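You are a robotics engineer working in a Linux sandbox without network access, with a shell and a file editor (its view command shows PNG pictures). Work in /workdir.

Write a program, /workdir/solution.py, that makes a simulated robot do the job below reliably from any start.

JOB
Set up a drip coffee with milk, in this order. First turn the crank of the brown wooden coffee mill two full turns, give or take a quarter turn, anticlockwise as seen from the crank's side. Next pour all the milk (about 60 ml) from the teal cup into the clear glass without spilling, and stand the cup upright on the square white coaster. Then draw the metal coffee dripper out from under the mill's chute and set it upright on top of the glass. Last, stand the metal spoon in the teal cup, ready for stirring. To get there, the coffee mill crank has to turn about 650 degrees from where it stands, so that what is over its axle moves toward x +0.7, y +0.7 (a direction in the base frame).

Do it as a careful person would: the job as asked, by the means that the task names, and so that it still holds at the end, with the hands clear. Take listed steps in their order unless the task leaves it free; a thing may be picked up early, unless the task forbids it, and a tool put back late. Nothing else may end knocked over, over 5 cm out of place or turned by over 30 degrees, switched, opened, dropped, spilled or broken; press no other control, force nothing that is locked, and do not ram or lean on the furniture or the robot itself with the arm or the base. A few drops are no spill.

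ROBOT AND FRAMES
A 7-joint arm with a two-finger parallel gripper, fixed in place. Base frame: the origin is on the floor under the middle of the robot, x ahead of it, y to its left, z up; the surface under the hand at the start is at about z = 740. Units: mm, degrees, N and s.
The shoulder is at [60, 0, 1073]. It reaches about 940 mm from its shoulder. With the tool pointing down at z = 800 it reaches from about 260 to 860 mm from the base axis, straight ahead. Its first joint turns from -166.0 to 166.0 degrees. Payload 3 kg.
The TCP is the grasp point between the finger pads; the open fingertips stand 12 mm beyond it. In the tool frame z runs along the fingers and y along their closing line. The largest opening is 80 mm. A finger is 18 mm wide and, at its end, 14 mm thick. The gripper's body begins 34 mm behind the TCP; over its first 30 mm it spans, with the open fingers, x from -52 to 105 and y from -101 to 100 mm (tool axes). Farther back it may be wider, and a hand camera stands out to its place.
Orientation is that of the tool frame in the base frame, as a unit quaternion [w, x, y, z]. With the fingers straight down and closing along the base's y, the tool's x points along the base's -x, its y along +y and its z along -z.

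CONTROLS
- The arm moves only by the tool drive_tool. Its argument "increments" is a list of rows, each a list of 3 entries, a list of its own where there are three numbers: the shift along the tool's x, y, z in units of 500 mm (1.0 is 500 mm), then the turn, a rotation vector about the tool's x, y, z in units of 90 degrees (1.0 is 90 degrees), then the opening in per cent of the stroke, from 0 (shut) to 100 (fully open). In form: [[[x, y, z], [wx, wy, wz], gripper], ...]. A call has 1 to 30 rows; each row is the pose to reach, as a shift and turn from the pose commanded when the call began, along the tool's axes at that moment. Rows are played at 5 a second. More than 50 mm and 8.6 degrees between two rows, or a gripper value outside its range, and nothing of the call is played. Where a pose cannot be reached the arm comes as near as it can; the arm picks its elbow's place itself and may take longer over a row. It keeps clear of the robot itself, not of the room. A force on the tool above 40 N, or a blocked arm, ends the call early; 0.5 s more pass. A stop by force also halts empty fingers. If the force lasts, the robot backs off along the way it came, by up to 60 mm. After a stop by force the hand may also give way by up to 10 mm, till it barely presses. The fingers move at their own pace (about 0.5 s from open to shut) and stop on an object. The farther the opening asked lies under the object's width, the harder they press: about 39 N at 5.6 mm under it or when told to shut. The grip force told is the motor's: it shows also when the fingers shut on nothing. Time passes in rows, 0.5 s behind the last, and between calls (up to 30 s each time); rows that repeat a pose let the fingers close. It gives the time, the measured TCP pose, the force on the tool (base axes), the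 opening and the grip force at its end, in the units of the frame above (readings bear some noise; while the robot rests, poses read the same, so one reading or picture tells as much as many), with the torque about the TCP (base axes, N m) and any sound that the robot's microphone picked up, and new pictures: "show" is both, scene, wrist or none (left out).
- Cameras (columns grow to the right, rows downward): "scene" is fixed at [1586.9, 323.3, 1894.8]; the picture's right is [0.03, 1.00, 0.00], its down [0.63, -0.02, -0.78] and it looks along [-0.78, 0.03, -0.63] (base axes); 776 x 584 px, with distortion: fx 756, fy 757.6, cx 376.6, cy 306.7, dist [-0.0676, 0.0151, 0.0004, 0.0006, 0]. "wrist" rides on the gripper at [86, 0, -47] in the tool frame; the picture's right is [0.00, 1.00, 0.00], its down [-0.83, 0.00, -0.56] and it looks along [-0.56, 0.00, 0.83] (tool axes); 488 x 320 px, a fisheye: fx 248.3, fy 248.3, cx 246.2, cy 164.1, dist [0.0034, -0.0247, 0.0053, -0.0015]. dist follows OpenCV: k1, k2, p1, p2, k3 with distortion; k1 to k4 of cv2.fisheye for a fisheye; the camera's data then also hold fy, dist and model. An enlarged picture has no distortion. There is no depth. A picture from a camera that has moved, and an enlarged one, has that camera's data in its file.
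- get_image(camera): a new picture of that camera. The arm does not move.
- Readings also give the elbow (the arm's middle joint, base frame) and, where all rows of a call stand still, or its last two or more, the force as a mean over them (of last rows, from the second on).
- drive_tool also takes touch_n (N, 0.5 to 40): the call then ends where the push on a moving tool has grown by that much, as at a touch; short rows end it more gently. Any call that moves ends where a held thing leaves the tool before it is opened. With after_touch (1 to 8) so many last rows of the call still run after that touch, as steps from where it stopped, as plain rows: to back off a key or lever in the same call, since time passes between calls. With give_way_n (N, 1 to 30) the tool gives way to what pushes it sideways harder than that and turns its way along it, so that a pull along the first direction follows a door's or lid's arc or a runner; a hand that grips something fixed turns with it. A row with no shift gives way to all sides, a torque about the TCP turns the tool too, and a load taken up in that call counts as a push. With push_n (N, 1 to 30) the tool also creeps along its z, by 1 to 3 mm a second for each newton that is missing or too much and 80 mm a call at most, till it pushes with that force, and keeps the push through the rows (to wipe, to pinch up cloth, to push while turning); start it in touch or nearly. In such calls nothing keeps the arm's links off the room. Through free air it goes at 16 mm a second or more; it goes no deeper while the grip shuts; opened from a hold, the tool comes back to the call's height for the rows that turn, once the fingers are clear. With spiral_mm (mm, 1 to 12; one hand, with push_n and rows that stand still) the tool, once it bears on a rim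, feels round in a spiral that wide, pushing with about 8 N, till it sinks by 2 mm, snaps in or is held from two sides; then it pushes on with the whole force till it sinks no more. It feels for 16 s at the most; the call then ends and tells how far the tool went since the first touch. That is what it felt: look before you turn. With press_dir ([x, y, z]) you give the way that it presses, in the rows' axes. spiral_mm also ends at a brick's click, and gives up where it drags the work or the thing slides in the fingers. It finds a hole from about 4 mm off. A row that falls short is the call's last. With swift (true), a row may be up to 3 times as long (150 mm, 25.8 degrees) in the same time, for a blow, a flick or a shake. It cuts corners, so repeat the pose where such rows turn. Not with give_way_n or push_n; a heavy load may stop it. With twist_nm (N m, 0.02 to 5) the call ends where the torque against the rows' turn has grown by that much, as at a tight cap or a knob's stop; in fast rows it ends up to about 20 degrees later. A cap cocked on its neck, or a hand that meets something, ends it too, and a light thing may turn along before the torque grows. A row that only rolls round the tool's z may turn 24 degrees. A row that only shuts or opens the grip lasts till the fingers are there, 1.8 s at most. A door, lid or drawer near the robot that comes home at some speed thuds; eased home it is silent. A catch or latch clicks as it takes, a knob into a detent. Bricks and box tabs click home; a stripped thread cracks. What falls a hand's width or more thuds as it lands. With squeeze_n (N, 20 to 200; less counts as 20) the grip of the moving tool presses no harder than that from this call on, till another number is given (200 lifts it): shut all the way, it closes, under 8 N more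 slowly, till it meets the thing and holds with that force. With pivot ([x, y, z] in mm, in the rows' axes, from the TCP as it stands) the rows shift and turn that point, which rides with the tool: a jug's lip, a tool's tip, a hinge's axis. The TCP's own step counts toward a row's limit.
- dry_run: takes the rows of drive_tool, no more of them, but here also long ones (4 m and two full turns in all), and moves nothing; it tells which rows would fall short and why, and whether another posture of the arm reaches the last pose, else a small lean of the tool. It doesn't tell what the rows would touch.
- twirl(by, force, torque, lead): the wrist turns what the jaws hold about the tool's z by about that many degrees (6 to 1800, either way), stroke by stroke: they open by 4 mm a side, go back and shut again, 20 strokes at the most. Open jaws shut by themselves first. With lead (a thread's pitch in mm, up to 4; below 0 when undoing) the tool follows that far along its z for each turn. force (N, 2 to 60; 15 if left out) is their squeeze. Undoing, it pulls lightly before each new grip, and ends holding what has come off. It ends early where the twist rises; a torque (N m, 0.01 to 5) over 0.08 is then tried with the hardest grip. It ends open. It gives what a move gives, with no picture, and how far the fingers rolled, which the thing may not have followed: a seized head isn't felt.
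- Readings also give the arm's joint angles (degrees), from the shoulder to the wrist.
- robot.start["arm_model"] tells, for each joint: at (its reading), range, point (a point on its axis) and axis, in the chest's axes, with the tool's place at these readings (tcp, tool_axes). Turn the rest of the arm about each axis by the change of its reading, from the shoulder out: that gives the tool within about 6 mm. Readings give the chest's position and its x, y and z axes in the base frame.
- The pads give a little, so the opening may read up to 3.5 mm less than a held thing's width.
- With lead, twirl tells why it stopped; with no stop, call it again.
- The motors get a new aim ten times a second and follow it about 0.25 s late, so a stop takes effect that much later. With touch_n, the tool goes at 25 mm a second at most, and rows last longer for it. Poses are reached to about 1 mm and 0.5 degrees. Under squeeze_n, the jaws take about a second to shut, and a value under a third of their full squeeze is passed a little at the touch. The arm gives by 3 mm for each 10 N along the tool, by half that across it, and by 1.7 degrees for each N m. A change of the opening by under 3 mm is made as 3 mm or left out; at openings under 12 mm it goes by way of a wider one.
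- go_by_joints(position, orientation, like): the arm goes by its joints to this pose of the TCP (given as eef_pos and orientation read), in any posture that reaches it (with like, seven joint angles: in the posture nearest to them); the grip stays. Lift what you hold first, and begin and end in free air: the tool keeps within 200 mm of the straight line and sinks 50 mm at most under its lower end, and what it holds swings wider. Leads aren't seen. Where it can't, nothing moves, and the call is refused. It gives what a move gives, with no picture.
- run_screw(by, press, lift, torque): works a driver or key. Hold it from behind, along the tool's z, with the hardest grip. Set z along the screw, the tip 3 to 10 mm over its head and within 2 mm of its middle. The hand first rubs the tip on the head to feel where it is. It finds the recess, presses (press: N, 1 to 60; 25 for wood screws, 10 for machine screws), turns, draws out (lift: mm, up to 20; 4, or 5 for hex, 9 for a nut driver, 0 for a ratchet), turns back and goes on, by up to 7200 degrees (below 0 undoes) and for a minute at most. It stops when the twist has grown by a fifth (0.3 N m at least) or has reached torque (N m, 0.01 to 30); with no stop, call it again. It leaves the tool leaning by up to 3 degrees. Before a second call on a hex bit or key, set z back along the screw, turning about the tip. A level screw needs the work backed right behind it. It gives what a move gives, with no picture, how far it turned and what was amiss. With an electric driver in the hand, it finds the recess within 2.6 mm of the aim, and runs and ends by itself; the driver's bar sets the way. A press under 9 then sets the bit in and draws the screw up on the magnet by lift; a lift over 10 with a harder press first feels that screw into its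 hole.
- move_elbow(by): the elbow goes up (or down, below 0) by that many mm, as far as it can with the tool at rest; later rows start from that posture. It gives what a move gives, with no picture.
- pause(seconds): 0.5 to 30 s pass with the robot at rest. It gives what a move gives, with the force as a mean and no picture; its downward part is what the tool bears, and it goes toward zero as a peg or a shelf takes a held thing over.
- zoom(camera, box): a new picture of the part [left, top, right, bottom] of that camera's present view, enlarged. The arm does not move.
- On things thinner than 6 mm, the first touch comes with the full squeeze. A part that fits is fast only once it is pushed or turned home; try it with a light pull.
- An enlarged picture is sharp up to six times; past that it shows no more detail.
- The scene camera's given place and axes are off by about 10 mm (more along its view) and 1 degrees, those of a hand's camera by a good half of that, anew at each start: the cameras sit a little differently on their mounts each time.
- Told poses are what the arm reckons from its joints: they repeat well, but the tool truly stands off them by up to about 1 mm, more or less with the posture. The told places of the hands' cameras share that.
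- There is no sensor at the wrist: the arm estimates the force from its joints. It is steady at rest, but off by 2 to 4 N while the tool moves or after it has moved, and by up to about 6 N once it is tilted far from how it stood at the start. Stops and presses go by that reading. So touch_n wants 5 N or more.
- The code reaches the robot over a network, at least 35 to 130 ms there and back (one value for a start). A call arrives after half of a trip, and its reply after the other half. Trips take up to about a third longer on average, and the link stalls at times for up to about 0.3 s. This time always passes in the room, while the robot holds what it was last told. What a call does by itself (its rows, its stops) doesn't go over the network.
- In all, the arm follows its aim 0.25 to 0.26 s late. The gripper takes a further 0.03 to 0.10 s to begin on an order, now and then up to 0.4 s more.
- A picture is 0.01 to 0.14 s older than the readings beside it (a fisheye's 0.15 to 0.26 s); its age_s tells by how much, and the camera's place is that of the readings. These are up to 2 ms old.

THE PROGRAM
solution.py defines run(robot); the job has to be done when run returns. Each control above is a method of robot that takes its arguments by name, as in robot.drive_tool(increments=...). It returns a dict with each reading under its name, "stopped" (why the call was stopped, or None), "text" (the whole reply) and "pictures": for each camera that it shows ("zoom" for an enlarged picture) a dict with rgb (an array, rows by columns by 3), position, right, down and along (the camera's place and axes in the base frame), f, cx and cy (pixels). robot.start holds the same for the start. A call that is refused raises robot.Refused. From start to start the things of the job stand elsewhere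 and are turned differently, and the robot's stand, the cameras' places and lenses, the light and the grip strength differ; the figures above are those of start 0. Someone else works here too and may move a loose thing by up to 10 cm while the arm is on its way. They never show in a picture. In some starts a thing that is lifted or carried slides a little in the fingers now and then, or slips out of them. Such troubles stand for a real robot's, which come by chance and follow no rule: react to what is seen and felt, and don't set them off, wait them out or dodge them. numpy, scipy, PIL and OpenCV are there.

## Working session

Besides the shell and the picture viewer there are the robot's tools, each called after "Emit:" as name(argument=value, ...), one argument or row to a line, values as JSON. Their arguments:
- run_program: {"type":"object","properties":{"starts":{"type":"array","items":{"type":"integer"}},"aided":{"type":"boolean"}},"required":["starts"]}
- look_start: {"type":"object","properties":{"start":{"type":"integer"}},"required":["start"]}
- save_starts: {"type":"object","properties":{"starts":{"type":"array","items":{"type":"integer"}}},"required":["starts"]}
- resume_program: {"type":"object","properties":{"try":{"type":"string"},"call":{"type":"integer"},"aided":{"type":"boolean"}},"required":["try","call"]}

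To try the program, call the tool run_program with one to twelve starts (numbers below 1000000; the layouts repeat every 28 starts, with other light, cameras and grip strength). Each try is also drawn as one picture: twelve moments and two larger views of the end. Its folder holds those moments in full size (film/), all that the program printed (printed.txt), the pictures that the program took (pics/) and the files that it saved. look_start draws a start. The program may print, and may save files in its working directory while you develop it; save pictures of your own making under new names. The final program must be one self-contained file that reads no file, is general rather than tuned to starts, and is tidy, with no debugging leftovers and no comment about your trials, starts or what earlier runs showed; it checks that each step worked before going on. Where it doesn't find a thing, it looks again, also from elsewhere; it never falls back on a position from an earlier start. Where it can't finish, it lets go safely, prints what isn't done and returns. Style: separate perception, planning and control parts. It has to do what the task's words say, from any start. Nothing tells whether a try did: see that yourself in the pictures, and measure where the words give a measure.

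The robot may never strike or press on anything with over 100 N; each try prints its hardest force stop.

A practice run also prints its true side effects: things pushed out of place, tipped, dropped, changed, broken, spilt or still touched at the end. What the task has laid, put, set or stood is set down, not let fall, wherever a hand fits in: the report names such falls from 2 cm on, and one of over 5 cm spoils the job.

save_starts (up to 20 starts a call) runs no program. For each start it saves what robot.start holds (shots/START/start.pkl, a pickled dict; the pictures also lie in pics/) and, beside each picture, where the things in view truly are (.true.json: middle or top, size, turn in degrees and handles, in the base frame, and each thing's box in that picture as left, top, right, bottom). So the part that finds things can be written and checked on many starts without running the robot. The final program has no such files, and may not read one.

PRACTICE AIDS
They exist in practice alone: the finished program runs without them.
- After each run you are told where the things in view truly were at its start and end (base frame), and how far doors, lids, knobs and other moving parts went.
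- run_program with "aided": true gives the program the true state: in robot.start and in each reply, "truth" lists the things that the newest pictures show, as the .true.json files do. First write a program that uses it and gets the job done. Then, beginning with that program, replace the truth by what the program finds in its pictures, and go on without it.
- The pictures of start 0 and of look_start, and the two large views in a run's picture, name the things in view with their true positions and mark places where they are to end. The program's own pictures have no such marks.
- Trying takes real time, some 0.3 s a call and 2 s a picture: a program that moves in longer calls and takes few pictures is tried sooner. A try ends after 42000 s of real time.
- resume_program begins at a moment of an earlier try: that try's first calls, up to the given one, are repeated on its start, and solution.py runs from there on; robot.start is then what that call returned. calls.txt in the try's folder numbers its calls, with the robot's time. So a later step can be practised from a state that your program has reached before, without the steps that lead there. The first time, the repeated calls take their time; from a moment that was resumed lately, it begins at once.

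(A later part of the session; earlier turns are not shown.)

```bash
cd /workdir && cat src/c_plan.py
```

```text
# ======================================================================================
# Planning
# ======================================================================================

HOVER = TABLE + 390     # height from which the arm may change its posture freely
LIFTS = (125, 235)      # heights at which a thing is carried: over the cup, or over the mill
OVER = 22.0             # height over its place from which a thing is set down
TOO_COSTLY = 70.0       # a route that costs more comes too near things or the arm's limits
OPEN = 80.0
OPENING = {'cup': OPEN, 'dripper': OPEN, 'spoon': 32.0, 'knob': 36.0}
WIDTH = {'cup': 68, 'dripper': 62, 'spoon': 10, 'knob': 20}

# The knob is fixed to the crank and the mill is loose, so the hand either rolls along with the
# knob (pinch) or lets it turn between the fingers.  Rolls are about the axle, at the stroke's
# start and end; the lean is toward the mill.  They keep the hand and its camera off the mill.
Stroke = namedtuple('Stroke', 'start end rolls lean pinch')
STROKES = [Stroke(0, 45, (72, 27), 25, True), Stroke(45, 70, (68, 43), 32, True),
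           Stroke(70, 90, (63, 43), 32, True), Stroke(90, 110, (60, 40), 32, True),
           Stroke(110, 185, (48, 54), 34, False), Stroke(185, 230, (60, 15), 28, True),
           Stroke(230, 295, (75, 10), 22, True), Stroke(295, 360, (50, 50), 20, False)]

Route = namedtuple('Route', 'cost grip pose joints legs side grasp')


class Kinematics:
    """The arm's geometry, for many postures at a time."""

    def __init__(self, start):
        model = start['arm_model']
        axes, origin = np.array(start['chest axes']).T, np.array(start['chest position'])
        self.rest, self.limits = np.array(model['at']), np.array(model['range'])
        self.points = np.array(model['point']) @ axes.T + origin
        self.axes = unit(np.array(model['axis']) @ axes.T)
        self.skews = [np.cross(np.eye(3), axis) for axis in self.axes]
        self.tcp = axes @ model['tcp'] + origin
        self.tool_axes = Rotation.from_matrix(axes @ np.array(model['tool_axes']).T).as_matrix()
        self.shoulder = self.points[0]

    def forward(self, joints):
        """Place and axes of the tool, and each joint's place and axis."""
        axes, offset = np.tile(np.eye(3), (len(joints), 1, 1)), np.zeros((len(joints), 3))
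        places, directions = [], []
        for j, skew in enumerate(self.skews):
            places.append(axes @ self.points[j] + offset)
            directions.append(axes @ self.axes[j])
            angle = np.radians(joints[:, j] - self.rest[j])[:, None, None]
            axes = axes @ (np.eye(3) + np.sin(angle) * skew + (1 - np.cos(angle)) * (skew @ skew))
            offset = places[-1] - axes @ self.points[j]
        return axes @ self.tcp + offset, axes @ self.tool_axes, np.stack(places, 1), np.stack(directions, 1)

    def poses(self, joints):
        poses = np.tile(np.eye(4), (len(joints), 1, 1))
        poses[:, :3, 3], poses[:, :3, :3] = self.forward(joints)[:2]
        return poses

    def follow(self, poses, joints, rounds=4, relax=0):
        """Least joint motion toward the poses, as the arm moves; relaxing also shuns joint limits."""
        middle, half = self.limits.mean(1), np.diff(self.limits)[:, 0] / 2
        for i in range(relax + rounds):
            tcp, axes, places, directions = self.forward(joints)
            error = np.c_[(poses[:, :3, 3] - tcp) / 400,
                          Rotation.from_matrix(poses[:, :3, :3] @ np.swapaxes(axes, 1, 2)).as_rotvec()]
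            slope = np.concatenate([np.cross(directions, tcp[:, None] - places) / 400, directions], 2)
            slope_t = np.swapaxes(slope, 1, 2)
            ease = np.zeros((len(joints), 7, 1))
            if i < relax:
                ease[..., 0] = -0.3 * ((joints - middle) / half) ** 5
                ease[:, 2, 0] -= 0.15 * np.radians(joints[:, 2])
            change = ease + slope @ np.linalg.solve(slope_t @ slope + 3e-4 * np.eye(6), error[..., None] - slope_t @ ease)
            change = np.degrees(change[..., 0])
            joints = np.clip(joints + change / np.maximum(1, np.abs(change).max(1, keepdims=True) / 25), *self.limits.T)
        return joints, 400 * np.linalg.norm(error, axis=1), places

    def strain(self, joints):
        """Cost of postures near a joint's limit, stretched, bent back or with the elbow aside."""
        room = np.minimum(joints - self.limits[:, 0], self.limits[:, 1] - joints)
        near = np.maximum(0, 1 - room / [45, 20, 60, 12, 20, 20, 20])
        awkward = np.c_[50 - joints[:, 3], -37 - joints[:, 1], np.abs(joints[:, 2]) - 55]
        return 5 * (near ** 2).sum(1) + ((np.maximum(0, awkward) / [12, 6, 12]) ** 2).sum(1)

    def postures(self, pose):
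        """A few unlike postures that reach the pose."""
        seeds = np.array([[bearing(pose[:3, 3] - self.shoulder) + side, 15, -side, 115, forearm, 75, wrist]
                          for side in (-25, 25) for forearm in (-120, 0, 120) for wrist in (-160, -45, 70)])
        joints, error, _ = self.follow(np.tile(pose, (len(seeds), 1, 1)), seeds, rounds=6, relax=24)
        found = []
        for i in np.argsort(self.strain(joints) + np.abs(joints[:, 2]) / 100):
            if error[i] < 1 and all(np.abs(joints[i] - other).max() > 40 for other in found):
                found.append(joints[i])
        return found[:3]


class Planner:
    """Chooses grips and ways by trying many, leg by leg, against the arm's reach and the room."""

    def __init__(self, kinematics, scene):
        self.kinematics, self.scene = kinematics, scene

    def outward(self, point):
        return bearing(point - self.kinematics.shoulder)

    def gap(self, spheres, name):
        local = carry(np.float32(inverse(self.scene.at[name])), spheres[..., :3])
        return np.min([(distance_to(solid, local) - spheres[..., 3]).min(-1) for solid in SOLIDS[name]], 0)

    def crowding(self, spheres, without):
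        """Cost of coming near anything, for n ways with their balls at (n, m, 4)."""
        spheres = np.float32(spheres)
        centres, radii = spheres[..., :3], spheres[..., 3]
        gaps = np.array([(centres[..., 2] - TABLE - radii).min(1)]
                        + [self.gap(spheres, name) for name in self.scene.at if name not in without])
        cost = (4 * np.maximum(0, 1 - gaps / 20) ** 2 + 20 * np.maximum(0, 1 - gaps / 4) ** 2).sum(0)
        loose = (self.scene.room.gap(centres) - radii).min(1) if self.scene.room else np.inf
        return cost + 6 * np.clip(1 - loose / 30, 0, 3) ** 2 + np.where(gaps.min(0) < -1, np.inf, 0)

    def extend(self, routes, ways, opening=OPEN, held=None, without=(), side=False, keep=16):
        """Add a leg to each route in every way that ways(route) yields, and keep the best.

        A side leg is a way out from the route's present pose, which the route does not go on from.
        """
        options = [(route, list(way), penalty) for route in routes for way, penalty in ways(route)]
        if not options:
            return []
        paths = resample(np.array([[route.pose] + way for route, way, _ in options]), 35, 12)
        joints = np.array([route.joints for route, _, _ in options])
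        costs = np.array([route.cost + penalty for route, _, penalty in options], float)
        strain, limbs = np.zeros(len(options)), []
        for poses in np.swapaxes(paths, 0, 1):
            after, error, places = self.kinematics.follow(poses, joints)
            stride = np.abs(after - joints).max(1)
            costs += np.where(error > 2, np.inf, stride / 150 + np.maximum(0, stride - 20) / 4)
            joints, strain = after, np.maximum(strain, self.kinematics.strain(after))
            limbs.append(places[:, 5, None] + (places[:, 3] - places[:, 5])[:, None] * np.linspace(0, 1, 5)[:, None])
        limbs = np.concatenate(limbs, 1)
        costs += strain
        load = thing_balls(held) if held else np.zeros((0, 4))
        grips, starts = (np.array(column)[:, None] for column in zip(*((route.grip, route.pose) for route, _, _ in options)))
        # Only near a leg's ends and down at the table may the hand come close to things.
        leeway = np.min([apart(paths, starts)[0], apart(paths, paths[:, -1:])[0], paths[..., 2, 3] - TABLE - 15], 0)
        berths = np.clip(leeway / 10, 0, 7)
        for chunk in np.array_split(np.flatnonzero(np.isfinite(costs)), len(options) // 64 + 1):
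            if len(chunk):
                hand = moved(paths[chunk], hand_balls(opening))
                hand[..., 3] += berths[chunk, :, None]
                spheres = np.concatenate([hand, moved(paths[chunk] @ inverse(grips[chunk]), load)], 2).reshape(len(chunk), -1, 4)
                arm = np.concatenate([limbs[chunk], np.full(limbs[chunk].shape[:2] + (1,), 62)], 2)
                costs[chunk] += self.crowding(np.concatenate([spheres, arm], 1), tuple(without) + (held,))
                costs[chunk] += self.cramping(np.concatenate([spheres, arm[:, ::5]], 1))
        best = {}
        for i in np.argsort(costs):
            if not np.isfinite(costs[i]) or len(best) == keep:
                break
            route, way, _ = options[i]
            if side:
                route = route._replace(cost=costs[i], side=(way, joints[i]))
            else:
                route = route._replace(cost=costs[i], pose=way[-1], joints=joints[i], legs=route.legs + [way])
            best.setdefault((route.pose.round(1).tobytes(), tuple(np.round(route.joints[[2, 4, 6]] / 90))), route)
        return list(best.values())

    def cramping(self, spheres):
        """Cost of coming near the arm's own column."""
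        offset = spheres[..., :3] - self.kinematics.shoulder
        offset[..., 2] = np.maximum(offset[..., 2] - 30, 0)
        gap = (np.linalg.norm(offset, axis=-1) - spheres[..., 3]).min(1) - 90
        return 10 * np.maximum(0, 1 - gap / 40) ** 2

    # ---- legs that all things share --------------------------------------------------

    @staticmethod
    def first(routes, purpose):
        if not routes or routes[0].cost > TOO_COSTLY:
            raise Trouble(f'no clear way to {purpose}')
        return routes[0]

    def reach(self, name, grasps, back):
        """Routes that begin at the grasps (pose of the thing, grip, penalty), each with its way in."""
        routes = [Route(penalty, grip, thing @ grip, joints, [], None, thing @ grip) for thing, grip, penalty in grasps
                  for joints in self.kinematics.postures(thing @ grip)]
        return self.extend(routes, lambda route: self.ways_up(route.pose @ shift(-back * Z)), OPENING[name],
                           without=[name], side=True, keep=24)

    @staticmethod
    def ways_up(low):
        """Ways between a low pose and the hovering height, straight or stepping aside first."""
        azimuth, pitch = aim(low)
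        asides = [(0, 0, 0), (0, 0, 20), (40, 0, 0), (20, -35, 20), (35, -70, 0), (35, -70, 30), (60, -140, 0)]
        for swing, aside, back in {(side * swing, side * aside, back) for swing, aside, back in asides for side in (-1, 1)}:
            beside = low[:3, 3] + aside * heading(azimuth + 90) - back * heading(azimuth)
            swung = standing(beside, swing) @ shift(-low[:3, 3]) @ low
            for steeper in {0, np.clip(pitch, 60, 120) - pitch}:
                above = shift(Z * max(0, HOVER - low[2, 3])) @ swung @ turn(Y, -steeper)
                yield [low, swung if aside or back else low, above], abs(swing) / 80 + np.hypot(aside, back) / 70

    def touched(self, route, opening):
        """The things that the hand is at already."""
        return [name for name in self.scene.at if self.gap(moved(route.pose, hand_balls(opening)), name) < 0]

    def back_off(self, routes, opening):
        """The empty hand out of whatever it is at, best the way that it came."""
        def ways(route):
            for up, back, penalty in ((12, 60, 0), (0, 50, 1), (35, 35, 2), (60, 0, 4)):
                yield [shift(up * Z) @ route.pose @ shift(-back * Z)], penalty
        return self.extend(routes, ways, opening, without=self.touched(routes[0], opening))

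    def rise(self, routes, opening):
        """From wherever the empty hand is to the hovering height, in many more ways."""
        def ways(route):
            yield from self.ways_up(route.pose)
            pitch = aim(route.pose)[1]
            for first, swing, steeper in product((30, 120), (0, -50, 50), {0, np.clip(pitch, 60, 120) - pitch}):
                for aside in [0 * Z, *(130 * heading(np.arange(0, 360, 45)))]:
                    spot = route.pose[:3, 3] * [1, 1, 0] + aside + Z * max(HOVER - 50, route.pose[2, 3])
                    above = standing(spot, swing) @ shift(-route.pose[:3, 3]) @ route.pose @ turn(Y, -steeper)
                    yield [route.pose, shift(first * Z) @ route.pose, above], 0.5 + abs(swing) / 80 + any(aside)
        return self.extend(routes, ways, opening, without=self.touched(routes[0], opening), side=True, keep=1)

    def sweep(self, start, end):
        """Cost of going from one posture to another by the joints."""
        spheres = moved(self.kinematics.poses(np.linspace(start, end, 20)), hand_balls(OPEN)).reshape(1, -1, 4)
        return (self.crowding(spheres, ()) + self.cramping(spheres))[0]

    def detour(self, start, end):
        """Poses and postures between two postures, folded up high and round the column."""
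        azimuths = [self.outward(pose[:3, 3]) for pose in self.kinematics.poses(np.array([start, end]))]
        folded = [[azimuth, -15, 0, 120, 0, 70, np.clip(joints[6], -120, 60)] for azimuth, joints in zip(azimuths, (start, end))]
        postures = np.linspace(*folded, int(abs(azimuths[1] - azimuths[0]) / 60) + 2)
        return list(zip(self.kinematics.poses(postures), postures))

    def viewpoints(self, target, distance, swing, elevation, screens):
        """High poses and postures from which the wrist camera sees a target past the screens; the likest first."""
        aside, steeper, flipped = np.array(list(product(range(-80, 81, 20), range(-24, 37, 6), (0, 1)))).T
        azimuths = self.outward(target) + swing + aside + 180 * flipped
        slopes = np.where(flipped, 180 - elevation - steeper, elevation + steeper)
        sights = heading(azimuths) * np.cos(np.radians(slopes))[:, None] - Z * np.sin(np.radians(slopes))[:, None]
        shown = unhidden(target - distance * sights[:, None], target + ring(30, 0, 12)[0], screens).mean(1)
        for i in np.argsort(np.abs(aside) / 20 + np.abs(steeper) / 6 + 2.5 * flipped - 16 * shown):
            pose = tool_pose(target - distance * sights[i], azimuths[i] + 180, 180 - slopes[i] - CAMERA_TILT) @ shift(-CAMERA_PLACE)
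            pose = shift(sights[i] * max(0, HOVER - 60 - pose[2, 3]) / sights[i, 2]) @ pose
            for joints in self.kinematics.postures(pose)[:1]:
                if self.kinematics.strain(joints[None])[0] + self.sweep(joints, joints) < 1.5:
                    yield pose, joints

    def take_round(self, name):
        """Take the cup or the dripper from the side and above, just under its rim."""
        spot, top = self.scene.at[name][:3, 3], SOLIDS[name][0].top
        grasps = [(standing(spot, self.outward(spot) + swing), tool_pose([-short, 0, top - 15], 0, pitch),
                   abs(swing) / 100 + penalty)
                  for swing in range(-100, 101, 20) for pitch, short, penalty in ((52, 3, 0), (40, 6, 1), (66, 0, 0.5))]
        return self.lift(self.reach(name, grasps, 75), name)

    def lift(self, routes, name, height=25):
        def ways(route):
            for back in (0, 20, 40):
                yield [shift(height * Z - back * heading(aim(route.pose)[0])) @ route.pose], back / 20
        return self.extend(routes, ways, WIDTH[name], without=[name], keep=30)

    @staticmethod
    def transfers(route, goals, lifts):
        """Ways for the held thing from where it is to each goal (pose, penalty): up, across, down."""
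        thing = route.pose @ inverse(route.grip)
        for goal, penalty in goals:
            for lift in lifts:
                height = max(thing[2, 3], goal[2, 3], TABLE + lift)
                way = [shift(Z * (height - end[2, 3])) @ end for end in (thing, goal)] + [goal]
                yield [pose @ route.grip for pose in way], penalty + lift / 100

    @staticmethod
    def facing(route, point, azimuth):
        """Upright pose of the held thing at the point, with the fingers toward the azimuth."""
        return standing(point, azimuth - aim(route.grip)[0])

    def bring(self, routes, name, to):
        """To high up and just short of another thing, which the wrist camera then sees past the held one."""
        spot = self.scene.top(to) * [1, 1, 0] + Z * (TABLE + LIFTS[0])

        def ways(route):
            goals = [(self.facing(route, spot - 110 * heading(azimuth), azimuth), 0)
                     for azimuth in self.outward(spot) + np.arange(-150, 151, 25)]
            return self.transfers(route, goals, LIFTS)
        return self.extend(routes, ways, WIDTH[name], name, keep=70)

    def set_on(self, routes, name, on):
        """Legs: to where the other thing is seen from afar; from near by; to just over it; down and away."""
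        spot = self.scene.top(on)

        def nearer(route):
            azimuth = aim(route.pose)[0]
            goals = [(self.facing(route, spot - 60 * heading(azimuth + swing) + height * Z, azimuth + swing),
                      abs(swing) / 100 + height / 60) for swing in (0, -25, 25) for height in (30, 120)]
            return self.transfers(route, goals, (0,))

        def over(route):
            return self.transfers(route, [(self.facing(route, spot + OVER * Z, aim(route.pose)[0]), 0)], (0,))
        routes = self.extend(self.bring(routes, name, on), nearer, WIDTH[name], name, keep=70)
        return self.leave(self.extend(routes, over, WIDTH[name], name), name, on)

    def leave(self, routes, name, *others, sink=OVER, keep=16):
        def ways(route):
            down = shift(-sink * Z) @ route.pose
            yield [down, shift(15 * Z) @ down @ shift(-50 * Z)], 0
        return self.extend(routes, ways, OPENING[name], without=[name, *others], keep=keep)

    def put_aside(self, routes, name):
        """Legs: to over bare table near by; down and away."""
        under = (routes[0].pose @ inverse(routes[0].grip))[:3, 3] * [1, 1, 0] + TABLE * Z
        spots = disc(under, 300, 35)
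        spots = spots[self.scene.room.footing(spots) > (75 if name == 'spoon' else 50)]

        def ways(route):
            goals = [(self.facing(route, spot + OVER * Z, aim(route.pose)[0] + swing), np.linalg.norm(spot - under) / 150)
                     for spot in spots for swing in (0, -45, 45)]
            return self.transfers(route, goals, LIFTS[:1])
        return self.leave(self.extend(routes, ways, WIDTH[name], name), name)

    def foresee(self, routes, name, sequel):
        """Of routes that put a thing aside, the one after which the sequel goes best."""
        now, tried, rated = self.scene.at[name], [], []
        for route in routes:
            place = route.legs[-1][0] @ inverse(route.grip)
            if any(displacement(name, place, other) < 24 for other in tried):
                continue
            if len(tried) == 14 or (rated and route.cost + 5 > min(other.cost for other in rated)):
                break
            tried.append(place)
            self.scene.at[name] = place
            rated += [route._replace(cost=risen.cost + after.cost)
                      for risen in self.rise([route], OPENING[name]) for after in sequel()[:1]]
        self.scene.at[name] = now
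        return sorted(rated, key=lambda route: route.cost)

    # ---- the crank -----------------------------------------------------------------

    def strokes(self, start, end):
        """Poses of each stroke from one crank angle to another, and whether it pinches the knob."""
        mill = self.scene.at['mill']
        while start < end:
            stroke = next(stroke for stroke in STROKES if stroke.start <= start % 360 < stroke.end)
            offset = start - start % 360
            stop = min(end, offset + stroke.end)
            poses = []
            for angle in np.linspace(start, stop, int((stop - start) / 5) + 2):
                roll = np.interp(angle - offset, [stroke.start, stroke.end], stroke.rolls)
                knob = carry(crank_pose(np.eye(4), angle), np.array([KNOB.low[0] + 10, 0, CRANK_RADIUS]))
                poses.append(mill @ shift(knob) @ turn(X, roll) @ tool_pose([0, 0, 0], 0, 90 - stroke.lean) @ shift(-Z))
            yield poses, stroke.pinch, stop
            start = stop

    def off_knob(self, pose):
        """The pose drawn back square to the axle."""
        axle = self.scene.at['mill'][:3, 0]
        return shift(-70 * unit(pose[:3, 2] - axle * (axle @ pose[:3, 2]))) @ pose

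    def take_knob(self, angle):
        """Routes onto the knob, from postures that can also make a whole turn."""
        poses = [pose for stroke, _, _ in self.strokes(angle, angle + 360) for pose in (stroke[0], stroke[-1])]
        routes = [Route(0, np.eye(4), poses[0], joints, [], None, poses[0]) for joints in self.kinematics.postures(poses[0])]
        routes = self.extend(routes, lambda route: self.ways_up(self.off_knob(route.pose)), OPENING['knob'],
                             without=['crank'], side=True)
        return self.extend(routes, lambda route: [(poses, 0)], OPENING['knob'], without=['crank', 'mill'])

    # ---- the cup -------------------------------------------------------------------

    def pour(self, routes):
        """Legs: to near the glass; to the brink, with the lip over it; on about the lip till the cup is empty."""
        mouth = self.scene.top('glass')
        taper = np.degrees(np.arctan2(CUP.top_radius - CUP.bottom_radius, CUP.top))

        def tipped(route, azimuth, tilt):
            height = max(12, 8 + 28 * np.tan(np.radians(90 - taper - tilt)))
            spin = turn(Z, aim(route.pose)[0] - aim(route.grip)[0] - azimuth)
            return (standing(mouth, azimuth) @ shift([-8, 0, height]) @ turn(Y, tilt)
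                    @ shift([-CUP.top_radius, 0, -CUP.top]) @ spin @ route.grip)

        def ways(route):
            for aside in (0, -18, 18, -36, 36):
                azimuth = aim(route.pose)[0] + aside
                yield [tipped(route, azimuth, tilt) for tilt in (40, 50, 60, 70, 80, 92, 105)], abs(aside) / 40
        return [route._replace(legs=route.legs[:-1] + [route.legs[-1][:1], route.legs[-1][1:]])
                for route in self.extend(self.bring(routes, 'cup', 'glass'), ways, WIDTH['cup'], 'cup')]

    # ---- the dripper ---------------------------------------------------------------

    def sheltered(self):
        """Whether the dripper stands under the mill's head."""
        local = carry(inverse(self.scene.at['mill']), self.scene.at['dripper'][:3, 3])
        return distance_to(MILL_HEAD, local * [1, 1, 0] + Z * MILL_HEAD.low[2]) < DRIPPER.top_radius + 10

    def take_sheltered_dripper(self):
        """With level fingers from the mill's front: the camera passes the head, the hand the flange."""
        spot, inward = self.scene.at['dripper'][:3, 3], bearing(self.scene.at['mill'][:3, 1])
        grasps = [(standing(spot, inward + swing), tool_pose([-short, 0, DRIPPER.top - low], 0, pitch), (short - 8) / 2)
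                  for swing in range(-30, 31, 10) for pitch, short, low in ((5, 9, 5), (5, 14, 7), (5, 19, 7))]
        ease_off = shift(10 * Z - 3 * heading(inward))
        return self.extend(self.reach('dripper', grasps, 50), lambda route: [([ease_off @ route.pose], 0)],
                           WIDTH['dripper'], without=['dripper'], keep=8)

    def draw_out(self, routes):
        """Legs: out from under the head to over bare table; down and away."""
        mill = self.scene.at['mill']
        spots = carry(mill, np.array([(x, y, 0) for x in range(-150, 181, 30) for y in (-120, -100, -75, -50, -25)], float))
        spots = spots[distance_to(MILL_BASE, carry(inverse(mill), spots)) > FLANGE.top_radius + 4]
        footing = self.scene.room.footing(spots)

        def ways(route):
            thing = route.pose @ inverse(route.grip)
            for spot, room in zip(spots[footing > 22], footing[footing > 22]):
                for swing in (0, -20, 20, -40, 40):
                    goal = self.facing(route, spot + OVER * Z, aim(route.pose)[0] + swing)
                    way = [shift(-15 * mill[:3, 1]) @ thing, goal]
                    yield [pose @ route.grip for pose in way], max(0, 50 - room) / 8 + apart(goal, self.scene.at['glass'])[0] / 80
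        routes = self.leave(self.extend(routes, ways, WIDTH['dripper'], 'dripper', keep=120), 'dripper', keep=120)
        return self.foresee(routes, 'dripper', lambda: self.set_on(self.take_round('dripper'), 'dripper', 'glass'))

    # ---- the spoon -----------------------------------------------------------------

    @staticmethod
    def spoon_grip(along, azimuth, pitch):
        """The fingertips end just over the table."""
        return tool_pose([along, 0, 2 + 12 * np.sin(np.radians(pitch)) + 9 * abs(np.cos(np.radians(pitch)))], azimuth, pitch)

    def take_spoon_by_end(self):
        """The fingers point toward the bowl, so that they still point down when the bowl does."""
        grasps = [(self.scene.at['spoon'], self.spoon_grip(along, azimuth, pitch), abs(along + 56) / 10 + penalty)
                  for along in (-66, -56, -46) for azimuth, pitch, penalty in ((0, 52, 0), (0, 64, 0.5), (0, 76, 1.5), (0, 88, 2.5), (180, 105, 3), (180, 92, 3))]
        return self.lift(self.reach('spoon', grasps, 70), 'spoon')

    def take_spoon_anyhow(self):
        grasps = [(self.scene.at['spoon'], self.spoon_grip(along, azimuth, pitch), abs(along) / 100)
                  for along in (-66, -40, -15, 15) for azimuth in (0, 180) for pitch in (52, 70, 90)]
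        return self.lift(self.reach('spoon', grasps, 70), 'spoon')

    def park_spoon(self, routes):
        """Legs: to over bare table where the hand has room to take the handle's end; down and away."""
        middle = self.scene.at['spoon'][:3, 3]
        places = np.array([standing([middle[0] + x, middle[1] + y, TABLE], azimuth) for x in range(-300, 301, 25)
                           for y in range(-300, 301, 25) for azimuth in range(0, 360, 20)])
        places = places[self.scene.room.footing(carry(places, np.outer(np.linspace(-70, 70, 6), X))).min(1) > 20]
        grip = shift(OVER * Z) @ self.spoon_grip(-56, 0, 52)
        spheres = np.vstack([moved(self.spoon_grip(-56, 0, 52), hand_balls(OPENING['spoon'])[FINGER_BALLS:]),
                             moved(grip, hand_balls(OPENING['spoon'])), thing_balls('spoon') + [0, 0, OVER, 10]])
        spheres = moved(places, spheres)
        length, angle = apart(places, self.scene.at['spoon'])
        costs = self.crowding(spheres, ['spoon']) + self.cramping(spheres) + length / 300 + angle / 300
        goals = []
        for i in np.argsort(costs):
            if len(goals) == 40 or not np.isfinite(costs[i]):
                break
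            place = shift(OVER * Z) @ places[i]
            if all(length > 45 or angle > 30 for length, angle in (apart(place, other) for other, _ in goals)):
                goals.append((place, (costs[i] - costs.min()) / 2))
        routes = self.extend(routes[:10], lambda route: self.transfers(route, goals, (0, 185)), WIDTH['spoon'], 'spoon', keep=150)
        return self.foresee(self.leave(routes, 'spoon', keep=150), 'spoon', lambda: self.stand_spoon(self.take_spoon_by_end()))

    def stand_spoon(self, routes):
        """Legs: still level, to high beside the cup; bowl down, to just over it; into it and away."""
        mouth = self.scene.top('cup')

        def beside(route):
            goals = [(standing(mouth + 130 * Z, azimuth) @ shift([-15, aside, 0]), 0)
                     for azimuth in self.outward(mouth) + np.arange(-165, 166, 30) for aside in (-75, 75)]
            return self.transfers(route, goals, (0,))

        def over(route):
            azimuth = aim(route.pose)[0] - aim(route.grip)[0]
            for swing in (0, -25, 25):
                goal = standing(mouth + OVER * Z, azimuth + swing) @ shift(4 * X) @ turn(Y, 77) @ shift([-BOWL.high[0], 0, -5])
                yield [goal @ route.grip], abs(swing) / 100
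        routes = self.extend(self.extend(routes, beside, WIDTH['spoon'], 'spoon', keep=40), over, WIDTH['spoon'], 'spoon')
        return self.leave(routes, 'spoon', sink=CUP.top + OVER - 4)
```

```bash
cd /workdir && cat src/a_head.py src/b4_scene.py
```

```text
"""Set up a drip coffee: grind, pour the milk, set the dripper on the glass, stand the spoon in the cup.

The parts are: geometry and shapes, perception, planning, control.  Units are mm and degrees,
and a pose is a 4 x 4 matrix in the base frame.
"""
from collections import namedtuple
from contextlib import suppress
from itertools import combinations, islice, product, zip_longest

import cv2
import numpy as np
from scipy import ndimage
from scipy.optimize import least_squares
from scipy.spatial.transform import Rotation


class Trouble(Exception):
    """A step went otherwise than planned."""


# ======================================================================================
# Geometry and shapes
# ======================================================================================

X, Y, Z = np.eye(3)


def unit(v):
    return v / np.maximum(np.linalg.norm(v, axis=-1, keepdims=True), 1e-9)


def heading(azimuth):
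    a = np.radians(azimuth)
    return np.stack([np.cos(a), np.sin(a), np.zeros_like(a)], -1)


def bearing(v):
    return np.degrees(np.arctan2(v[1], v[0]))


def wrap(angle):
    return (angle + 180) % 360 - 180


def shift(v):
    pose = np.eye(4)
    pose[:3, 3] = v
    return pose


def turn(axis, angle=1.0):
    pose = np.eye(4)
    pose[:3, :3] = Rotation.from_rotvec(np.radians(angle) * np.asarray(axis, float)).as_matrix()
    return pose


def inverse(pose):
    return np.linalg.inv(pose)


def carry(pose, points):
    """Points given in a pose's own frame, in the outer frame."""
    return points @ np.swapaxes(pose[..., :3, :3], -1, -2) + (pose[..., None, :3, 3] if pose.ndim > 2 else pose[:3, 3])


def standing(point, azimuth=0.0):
    return shift(point) @ turn(Z, azimuth)


def tool_pose(point, azimuth, pitch):
    """Fingers toward the azimuth and pitched down from level, where the camera is on top."""
    level = np.array([[0, 0, 1, 0], [0, -1, 0, 0], [1, 0, 0, 0], [0, 0, 0, 1.0]])
    return standing(point, azimuth) @ turn(Y, pitch) @ level


def aim(pose):
    """Azimuth and pitch of a tool pose."""
    return bearing(np.cross(Z, pose[:3, 1])), np.degrees(np.arctan2(-pose[2, 2], pose[2, 0]))


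def apart(a, b):
    """Distance and angle between poses."""
    trace = np.einsum('...ij,...ij', a[..., :3, :3], b[..., :3, :3])
    return (np.linalg.norm(a[..., :3, 3] - b[..., :3, 3], axis=-1),
            np.degrees(np.arccos(np.clip((trace - 1) / 2, -1, 1))))


def resample(ways, step, step_angle):
    """Straight steps along ways (n ways of k poses each), without their first poses."""
    steps = []
    for a, b in zip(np.swapaxes(ways, 0, 1)[:-1], np.swapaxes(ways, 0, 1)[1:]):
        length, angle = apart(a, b)
        count = int(np.ceil(max(length.max() / step, angle.max() / step_angle, 0.5)))
        spin = Rotation.from_matrix(np.swapaxes(a[:, :3, :3], 1, 2) @ b[:, :3, :3]).as_rotvec()
        for share in np.arange(1, count + 1) / count:
            poses = a + (b - a) * share
            poses[:, :3, :3] = a[:, :3, :3] @ Rotation.from_rotvec(spin * share).as_matrix()
            steps.append(poses)
    return np.stack(steps, 1)


def disc(middle, radius, step):
    line = np.arange(-(radius // step), radius // step + 1.0) * step
    spots = np.stack(np.meshgrid(line, line, [0]), -1).reshape(-1, 3)
    return spots[np.linalg.norm(spots, axis=1) <= radius] + middle


def upright(spots, azimuths):
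    """Poses at each spot, turned each way."""
    poses = np.tile(np.float32([turn(Z, azimuth) for azimuth in azimuths]), (len(spots), 1, 1))
    poses[:, :3, 3] = np.repeat(spots, len(azimuths), 0)
    return poses


# A thing's own frame has its origin under its middle, on what it stands on.  The mill's x runs
# along the axle, away from the crank, and its y toward its back; the spoon's x toward its bowl.
TABLE = 740.0
Box = namedtuple('Box', 'low high')
Drum = namedtuple('Drum', 'bottom top bottom_radius top_radius')

CUP = Drum(0, 100, 27, 35)
GLASS = Drum(0, 95, 31, 36)
DRIPPER = Drum(0, 60, 31, 32)
FLANGE = Drum(0, 3, 50, 50)
COASTER = Box((-45, -45, 0), (45, 45, 4))
HANDLE = Box((-80, -5, 0), (32, 5, 10))
BOWL = Box((32, -17, 0), (80, 17, 10))
MILL_BASE = Box((-70, -65, 0), (70, 70, 12))
MILL_BACK = Box((-70, 48, 12), (70, 70, 135))
MILL_HEAD = Box((-50, -45, 125), (50, 45, 165))
HOPPER = Drum(165, 217, 22, 45)
CHUTE = Box((-11, -26, 105), (11, 0, 125))
UNDER_CHUTE = np.array([0, -15, 12.0])

# The crank's frame lies on the axle, with its z along the crank's arm.
AXLE = np.array([0, -5, 142.0])
CRANK_RADIUS = 55.0
CRANK_ARM = Box((-81, -8, -8), (-75, 8, 63))
KNOB = Box((-121, -10, 45), (-81, 10, 65))

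SOLIDS = {'mill': [MILL_BASE, MILL_BACK, MILL_HEAD, HOPPER, CHUTE], 'crank': [CRANK_ARM, KNOB],
          'cup': [CUP], 'glass': [GLASS], 'dripper': [DRIPPER, FLANGE], 'coaster': [COASTER],
          'spoon': [HANDLE, BOWL]}

CAMERA_PLACE, CAMERA_TILT = np.array([86, 0, -47.0]), 34.0      # in the tool frame
FINGER_BALLS = 12       # the first of the hand's balls


def crank_pose(mill, angle):
    """The angle counts from straight up, anticlockwise as seen from the crank's side."""
    return mill @ shift(AXLE) @ turn(X, -angle)


def displacement(name, a, b):
    """How far a thing has moved between two poses; only the spoon's turn counts."""
    points = np.outer([-60, 60] if name == 'spoon' else [0], X)
    return np.linalg.norm(carry(a, points) - carry(b, points), axis=1).max()


def distance_to(solid, points):
    """Signed distance from points, given in the solid's frame, to a box or a drum."""
    if isinstance(solid, Box):
        low, high = np.float32(solid.low), np.float32(solid.high)
        out = [np.maximum(low[i] - points[..., i], points[..., i] - high[i]) for i in range(3)]
    else:
        z = points[..., 2]
        share = np.clip((z - solid.bottom) / (solid.top - solid.bottom), 0, 1)
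        radius = solid.bottom_radius + share * (solid.top_radius - solid.bottom_radius)
        out = [np.hypot(points[..., 0], points[..., 1]) - radius, np.maximum(solid.bottom - z, z - solid.top)]
    return np.sqrt(sum(np.maximum(o, 0) ** 2 for o in out)) + np.minimum(np.maximum.reduce(out), 0)


def balls(xs, ys, zs, radius):
    return np.array([(x, y, z, radius) for x in xs for y in ys for z in zs], float)


def moved(pose, spheres):
    """Balls given in the frame of a pose, or of each of many poses, in the outer frame."""
    centres = carry(pose, spheres[:, :3])
    return np.concatenate([centres, np.broadcast_to(spheres[:, 3:], centres.shape[:-1] + (1,))], -1)


def hand_balls(opening):
    """The hand and wrist as balls (x, y, z, radius) in the tool frame."""
    pad = np.array([-1, 1]) * opening / 2
    out = np.array([-1, 1])
    return np.vstack([
        balls([-5, 5], np.r_[pad + 4 * out, pad + 10 * out], [8], 4), balls([0], pad + 9 * out, [-4], 9),
        balls([0], pad + 14 * out, [-21], 13),
        balls([0], np.linspace(-79, 79, 7), [-58, -80], 22), balls([-12, 12], np.linspace(-93, 93, 9), [-44], 8),
        balls([-48], [-16, 0, 16], [-43, -79], 4), balls([-41], [-9, 9], [-61], 11),
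        balls([96], [-12, 12], [-43], 3), balls([109], [-12, 12], [-62], 3), balls([77], [-12, 12], [-57], 3),
        balls([93], [0], [-59], 15), balls([68], [0], [-70], 10), balls([45], [0], [-80], 10),
        balls([0], [0], [-125, -155], 46), balls([0], [-55, 55], [-126], 34), balls([0], [0], [-207], 56)])


def thing_balls(name):
    """A thing that is carried, as balls in its own frame."""
    if name == 'spoon':
        return np.vstack([balls(np.linspace(-75, 25, 6), [0], [5], 5), balls([45, 67], [-9, 9], [6], 7),
                          balls([75], [0], [6], 5)])
    rings = []
    for drum in SOLIDS[name]:
        for share in (0.03, 0.35, 0.66, 0.97) if drum.top > 10 else (0.5,):
            radius = drum.bottom_radius + share * (drum.top_radius - drum.bottom_radius)
            centres = heading(np.arange(0, 360, 30)) * (radius - 2) + Z * share * drum.top
            rings.append(np.c_[centres, np.full(12, 2)])
    return np.vstack(rings)



class Scene:
    """Where everything is, as far as the pictures tell."""
    SURE = {'hopper': 0.4, 'mill': 0.76, 'knob': 0.35, 'cup': 0.52, 'glass': 0.42, 'dripper': 0.44, 'coaster': 0.6, 'spoon': 0.52}
    SEARCH = {'coaster': (6, range(0, 90, 10)), 'spoon': (5, range(0, 360, 6))}

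    def __init__(self, first_view):
        self.first_view, self.mount = first_view, np.eye(4)
        self.at, self.seen = {}, set()      # seen: found in a picture since it was last handled
        self.room = self.wood = None

    def top(self, name):
        solid = SOLIDS[name][0]
        return carry(self.at[name], Z * (solid.top if isinstance(solid, Drum) else solid.high[2]))

    def stands_on(self, name, other, tolerance):
        return {name, other} <= self.seen and np.linalg.norm(self.at[name][:3, 3] - self.top(other)) < tolerance

    def opaque(self, *without):
        return [(name, pose) for name, pose in self.at.items() if name not in (*without, 'glass')]

    def support(self, name, points):
        """Height of what a thing would stand on, at each of the points."""
        heights = np.full(len(points), TABLE)
        for other in {'cup': ['coaster'], 'dripper': ['coaster', 'mill', 'glass']}.get(name, []):
            if other in self.at:
                top = self.top(other)[2]
                local = carry(inverse(self.at[other]), points * [1, 1, 0] + Z * (top - 1))
                heights[distance_to(SOLIDS[other][0], local) < 0] = top
        return heights

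    def window(self, tool, target, radius):
        """The part of the wrist picture that shows a ball round the target, if that is worth enlarging."""
        view = self.first_view
        target = carry(view.tool @ inverse(tool), target)
        half = view.focal[0] * np.arctan(radius / np.linalg.norm(target - view.eye))
        if half > 140:
            return None
        middle = np.clip(view.project(target), half, np.array(view.open.shape[::-1]) - 1 - half)
        return [int(edge) for edge in (*(middle - half), *(middle + half))]

    # ---- single things ---------------------------------------------------------------

    def look(self, name, views, middle, radius, where=None):
        """The best fit for a thing upright within the radius, and its agreement."""
        step, azimuths = self.SEARCH.get(name, (4, [bearing(self.at.get(name, np.eye(4))[:3, 0])]))
        spots = disc(middle, radius, step)
        if where is not None and where[self.room.cells(spots)[:2]].any():
            spots = spots[where[self.room.cells(spots)[:2]]]
        spots[:, 2] = self.support(name, spots)
        things = self.opaque(name, *(['mill', 'crank'] if name == 'hopper' else []))
        return search(name, views, upright(spots, azimuths), on_the_flat(name in self.SEARCH), things)

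    def find(self, name, views, radius):
        """Update a thing's place, if it is seen within the radius; a fit at its old place needs less agreement."""
        pose, score = max((self.look(name, views, self.at[name][:3, 3], within, self.room.near_table) for within in (6, radius)),
                          key=lambda fit: fit[1])
        if score < self.SURE[name] * (0.7 if displacement(name, pose, self.at[name]) < 8 else 1):
            return False
        self.at[name] = pose
        self.seen.add(name)
        return True

    def rate(self, part, views, pose, gap, mill):
        """Agreement of the mill or its knob at a pose."""
        sightings = sight(part, views, pose, gap, self.opaque('mill', 'crank') + [('mill', mill)])
        return agreement(sightings, pose[None], gap / 2)[0] if sightings else 0

    def best_crank(self, views, mill, angles, gap):
        return max((self.rate('knob', views, crank_pose(mill, angle), gap, mill), angle) for angle in angles)

    def find_mill(self, views, radius, swing):
        """Update the mill's place, if it is seen within the radius and the swing; tells its crank's angle.

        The mill looks much the same turned by quarters, so the knob decides between them.
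        """
        hopper, score = self.look('hopper', views, self.at['mill'][:3, 3], radius)
        if score < self.SURE['hopper']:
            return None
        fits, azimuths = [], bearing(self.at['mill'][:3, 0]) + np.arange(-swing, swing, 5)
        for quarter in np.array_split(upright(hopper[None, :3, 3], azimuths), swing // 45):
            mill = max(quarter, key=lambda pose: self.rate('mill', views, pose, 4, pose))
            mill, score = refine('mill', views, np.float64(mill), on_the_flat(True), self.opaque('mill', 'crank'))
            knob_score, angle = self.best_crank(views, mill, range(0, 360, 5), 3)
            fits.append((score + knob_score, angle, mill))
        score, angle, mill = max(fits, key=lambda fit: fit[0])
        if score < self.SURE['mill']:
            return None
        self.at['mill'] = mill
        return self.find_crank(views, angle)

    def find_crank(self, views, about):
        """The crank's angle, if its knob is seen near the angle given."""
        score, angle = self.best_crank(views, self.at['mill'], about + np.arange(-20, 21), 1.5)
        if score < self.SURE['knob']:
            return None
        self.at['crank'] = crank_pose(self.at['mill'], angle)
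        return angle

    def shows_milk(self, name, views):
        """Whether the bottom of the cup or the glass, seen through its mouth, is paler than wood."""
        floor, top, palest = disc(8 * Z, 20, 4), SOLIDS[name][0].top, []
        for view in views:
            eye = carry(inverse(self.at[name]), view.eye)
            mouth = floor + (eye - floor) * (top - 8) / (eye[2] - 8)
            colours = view.colours(carry(self.at[name], floor)[None], 1)[0]
            palest += list(colours[(np.hypot(mouth[:, 0], mouth[:, 1]) < 28) & np.isfinite(colours[:, 0])].min(1))
        if len(palest) < 15:
            raise Trouble(f'the bottom of the {name} is not to be seen')
        return np.percentile(palest, 70) > self.wood.min() + 0.35

    def shows_cup(self, view):
        """Whether a view from beside the rim has teal where the cup should be."""
        colours = view.colours(carry(self.at['cup'], ring(22, CUP.top - 10)[0])[None], 1)[0]
        return (colours @ TEAL > 0.3).sum() > (colours @ TEAL <= 0.3).sum()

    def left_at_cup(self, name):
        return name not in self.seen and np.linalg.norm((self.at[name] - self.at['cup'])[:2, 3]) < 70

    def shows_spoon_in_cup(self, views, earlier_views):
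        """Whether the handle leans out over the rim: a bar darker than both its sides that was not there before."""
        poses = np.array([self.at['cup'] @ turn(Z, azimuth) @ shift([29, 0, CUP.top]) @ turn(Y, lean)
                          for azimuth in range(0, 360, 3) for lean in range(8, 37, 4)])
        axis = carry(poses, np.outer(np.arange(4, 41, 4), Z))

        def darkness(view):
            aside = 9 * unit(np.cross(poses[:, None, :3, 2], view.eye - axis))
            left, middle, right = (view.colours(axis + side * aside, 1)[..., 0] for side in (-1, 0, 1))
            return np.nan_to_num(np.tanh(4 * (np.minimum(left, right) - middle))).mean(1)
        now, before = (np.mean([darkness(view) for view in some], 0) for some in (views, earlier_views))
        return (now - np.maximum(before, 0)).max() > 0.4

    @staticmethod
    def spoon_grip(view, grip):
        """How the spoon sits in the fingers now: it can swing about the pads."""
        def swing(angle):
            return shift(grip[:3, 3]) @ turn(Y, angle) @ shift(-grip[:3, 3])
        poses = view.tool @ inverse(grip) @ np.array([swing(angle) for angle in range(-10, 41)])
        pose, score = search('spoon', [view], poses, lambda size: [swing(size), shift(size * Y / 2)], [], 3)
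        return inverse(pose) @ view.tool if score > 0.3 else grip

    # ---- the whole table -------------------------------------------------------------

    def sketch(self, views, middle):
        """Find how the camera sits, and first places of the tall things; tells whether all were seen."""
        self.at, self.room, self.mount = {}, None, calibrate(views)
        for view in (self.first_view, *views):
            view.remount(self.mount)
        for name, look in (('mill', 'hopper'), ('cup', 'cup'), ('glass', 'glass')):
            pose, score = self.look(look, views, middle, 1000)
            if score < 0.7 * self.SURE[look]:
                return False
            self.at[name] = pose
        return True

    def survey(self, views):
        """After a sketch, find the other things and map the room; tells whether all were seen."""
        around = np.concatenate([carry(self.at[name], ring(70, 0)[0]) for name in ('cup', 'glass')])[None]
        self.wood = np.nanmedian(np.concatenate([view.colours(around, 3)[0] for view in views]), 0)
        middle = np.mean([self.at[name][:3, 3] for name in ('mill', 'cup', 'glass')], 0)
        room = self.room = Room(middle, *surface_points(views, self.wood))
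        if self.find_mill(views, 20, 180) is not None:
            self.at['dripper'] = self.at['mill'] @ shift(UNDER_CHUTE)
        for name in ('coaster', 'spoon'):
            pose, score = self.look(name, views, middle, 700, room.flat_things)
            if score > 0.7 * self.SURE[name]:
                self.at[name] = pose
        room.leave_out(self.at.items())
        self.seen = set(self.at)
        return len(self.at) == len(SOLIDS)
```

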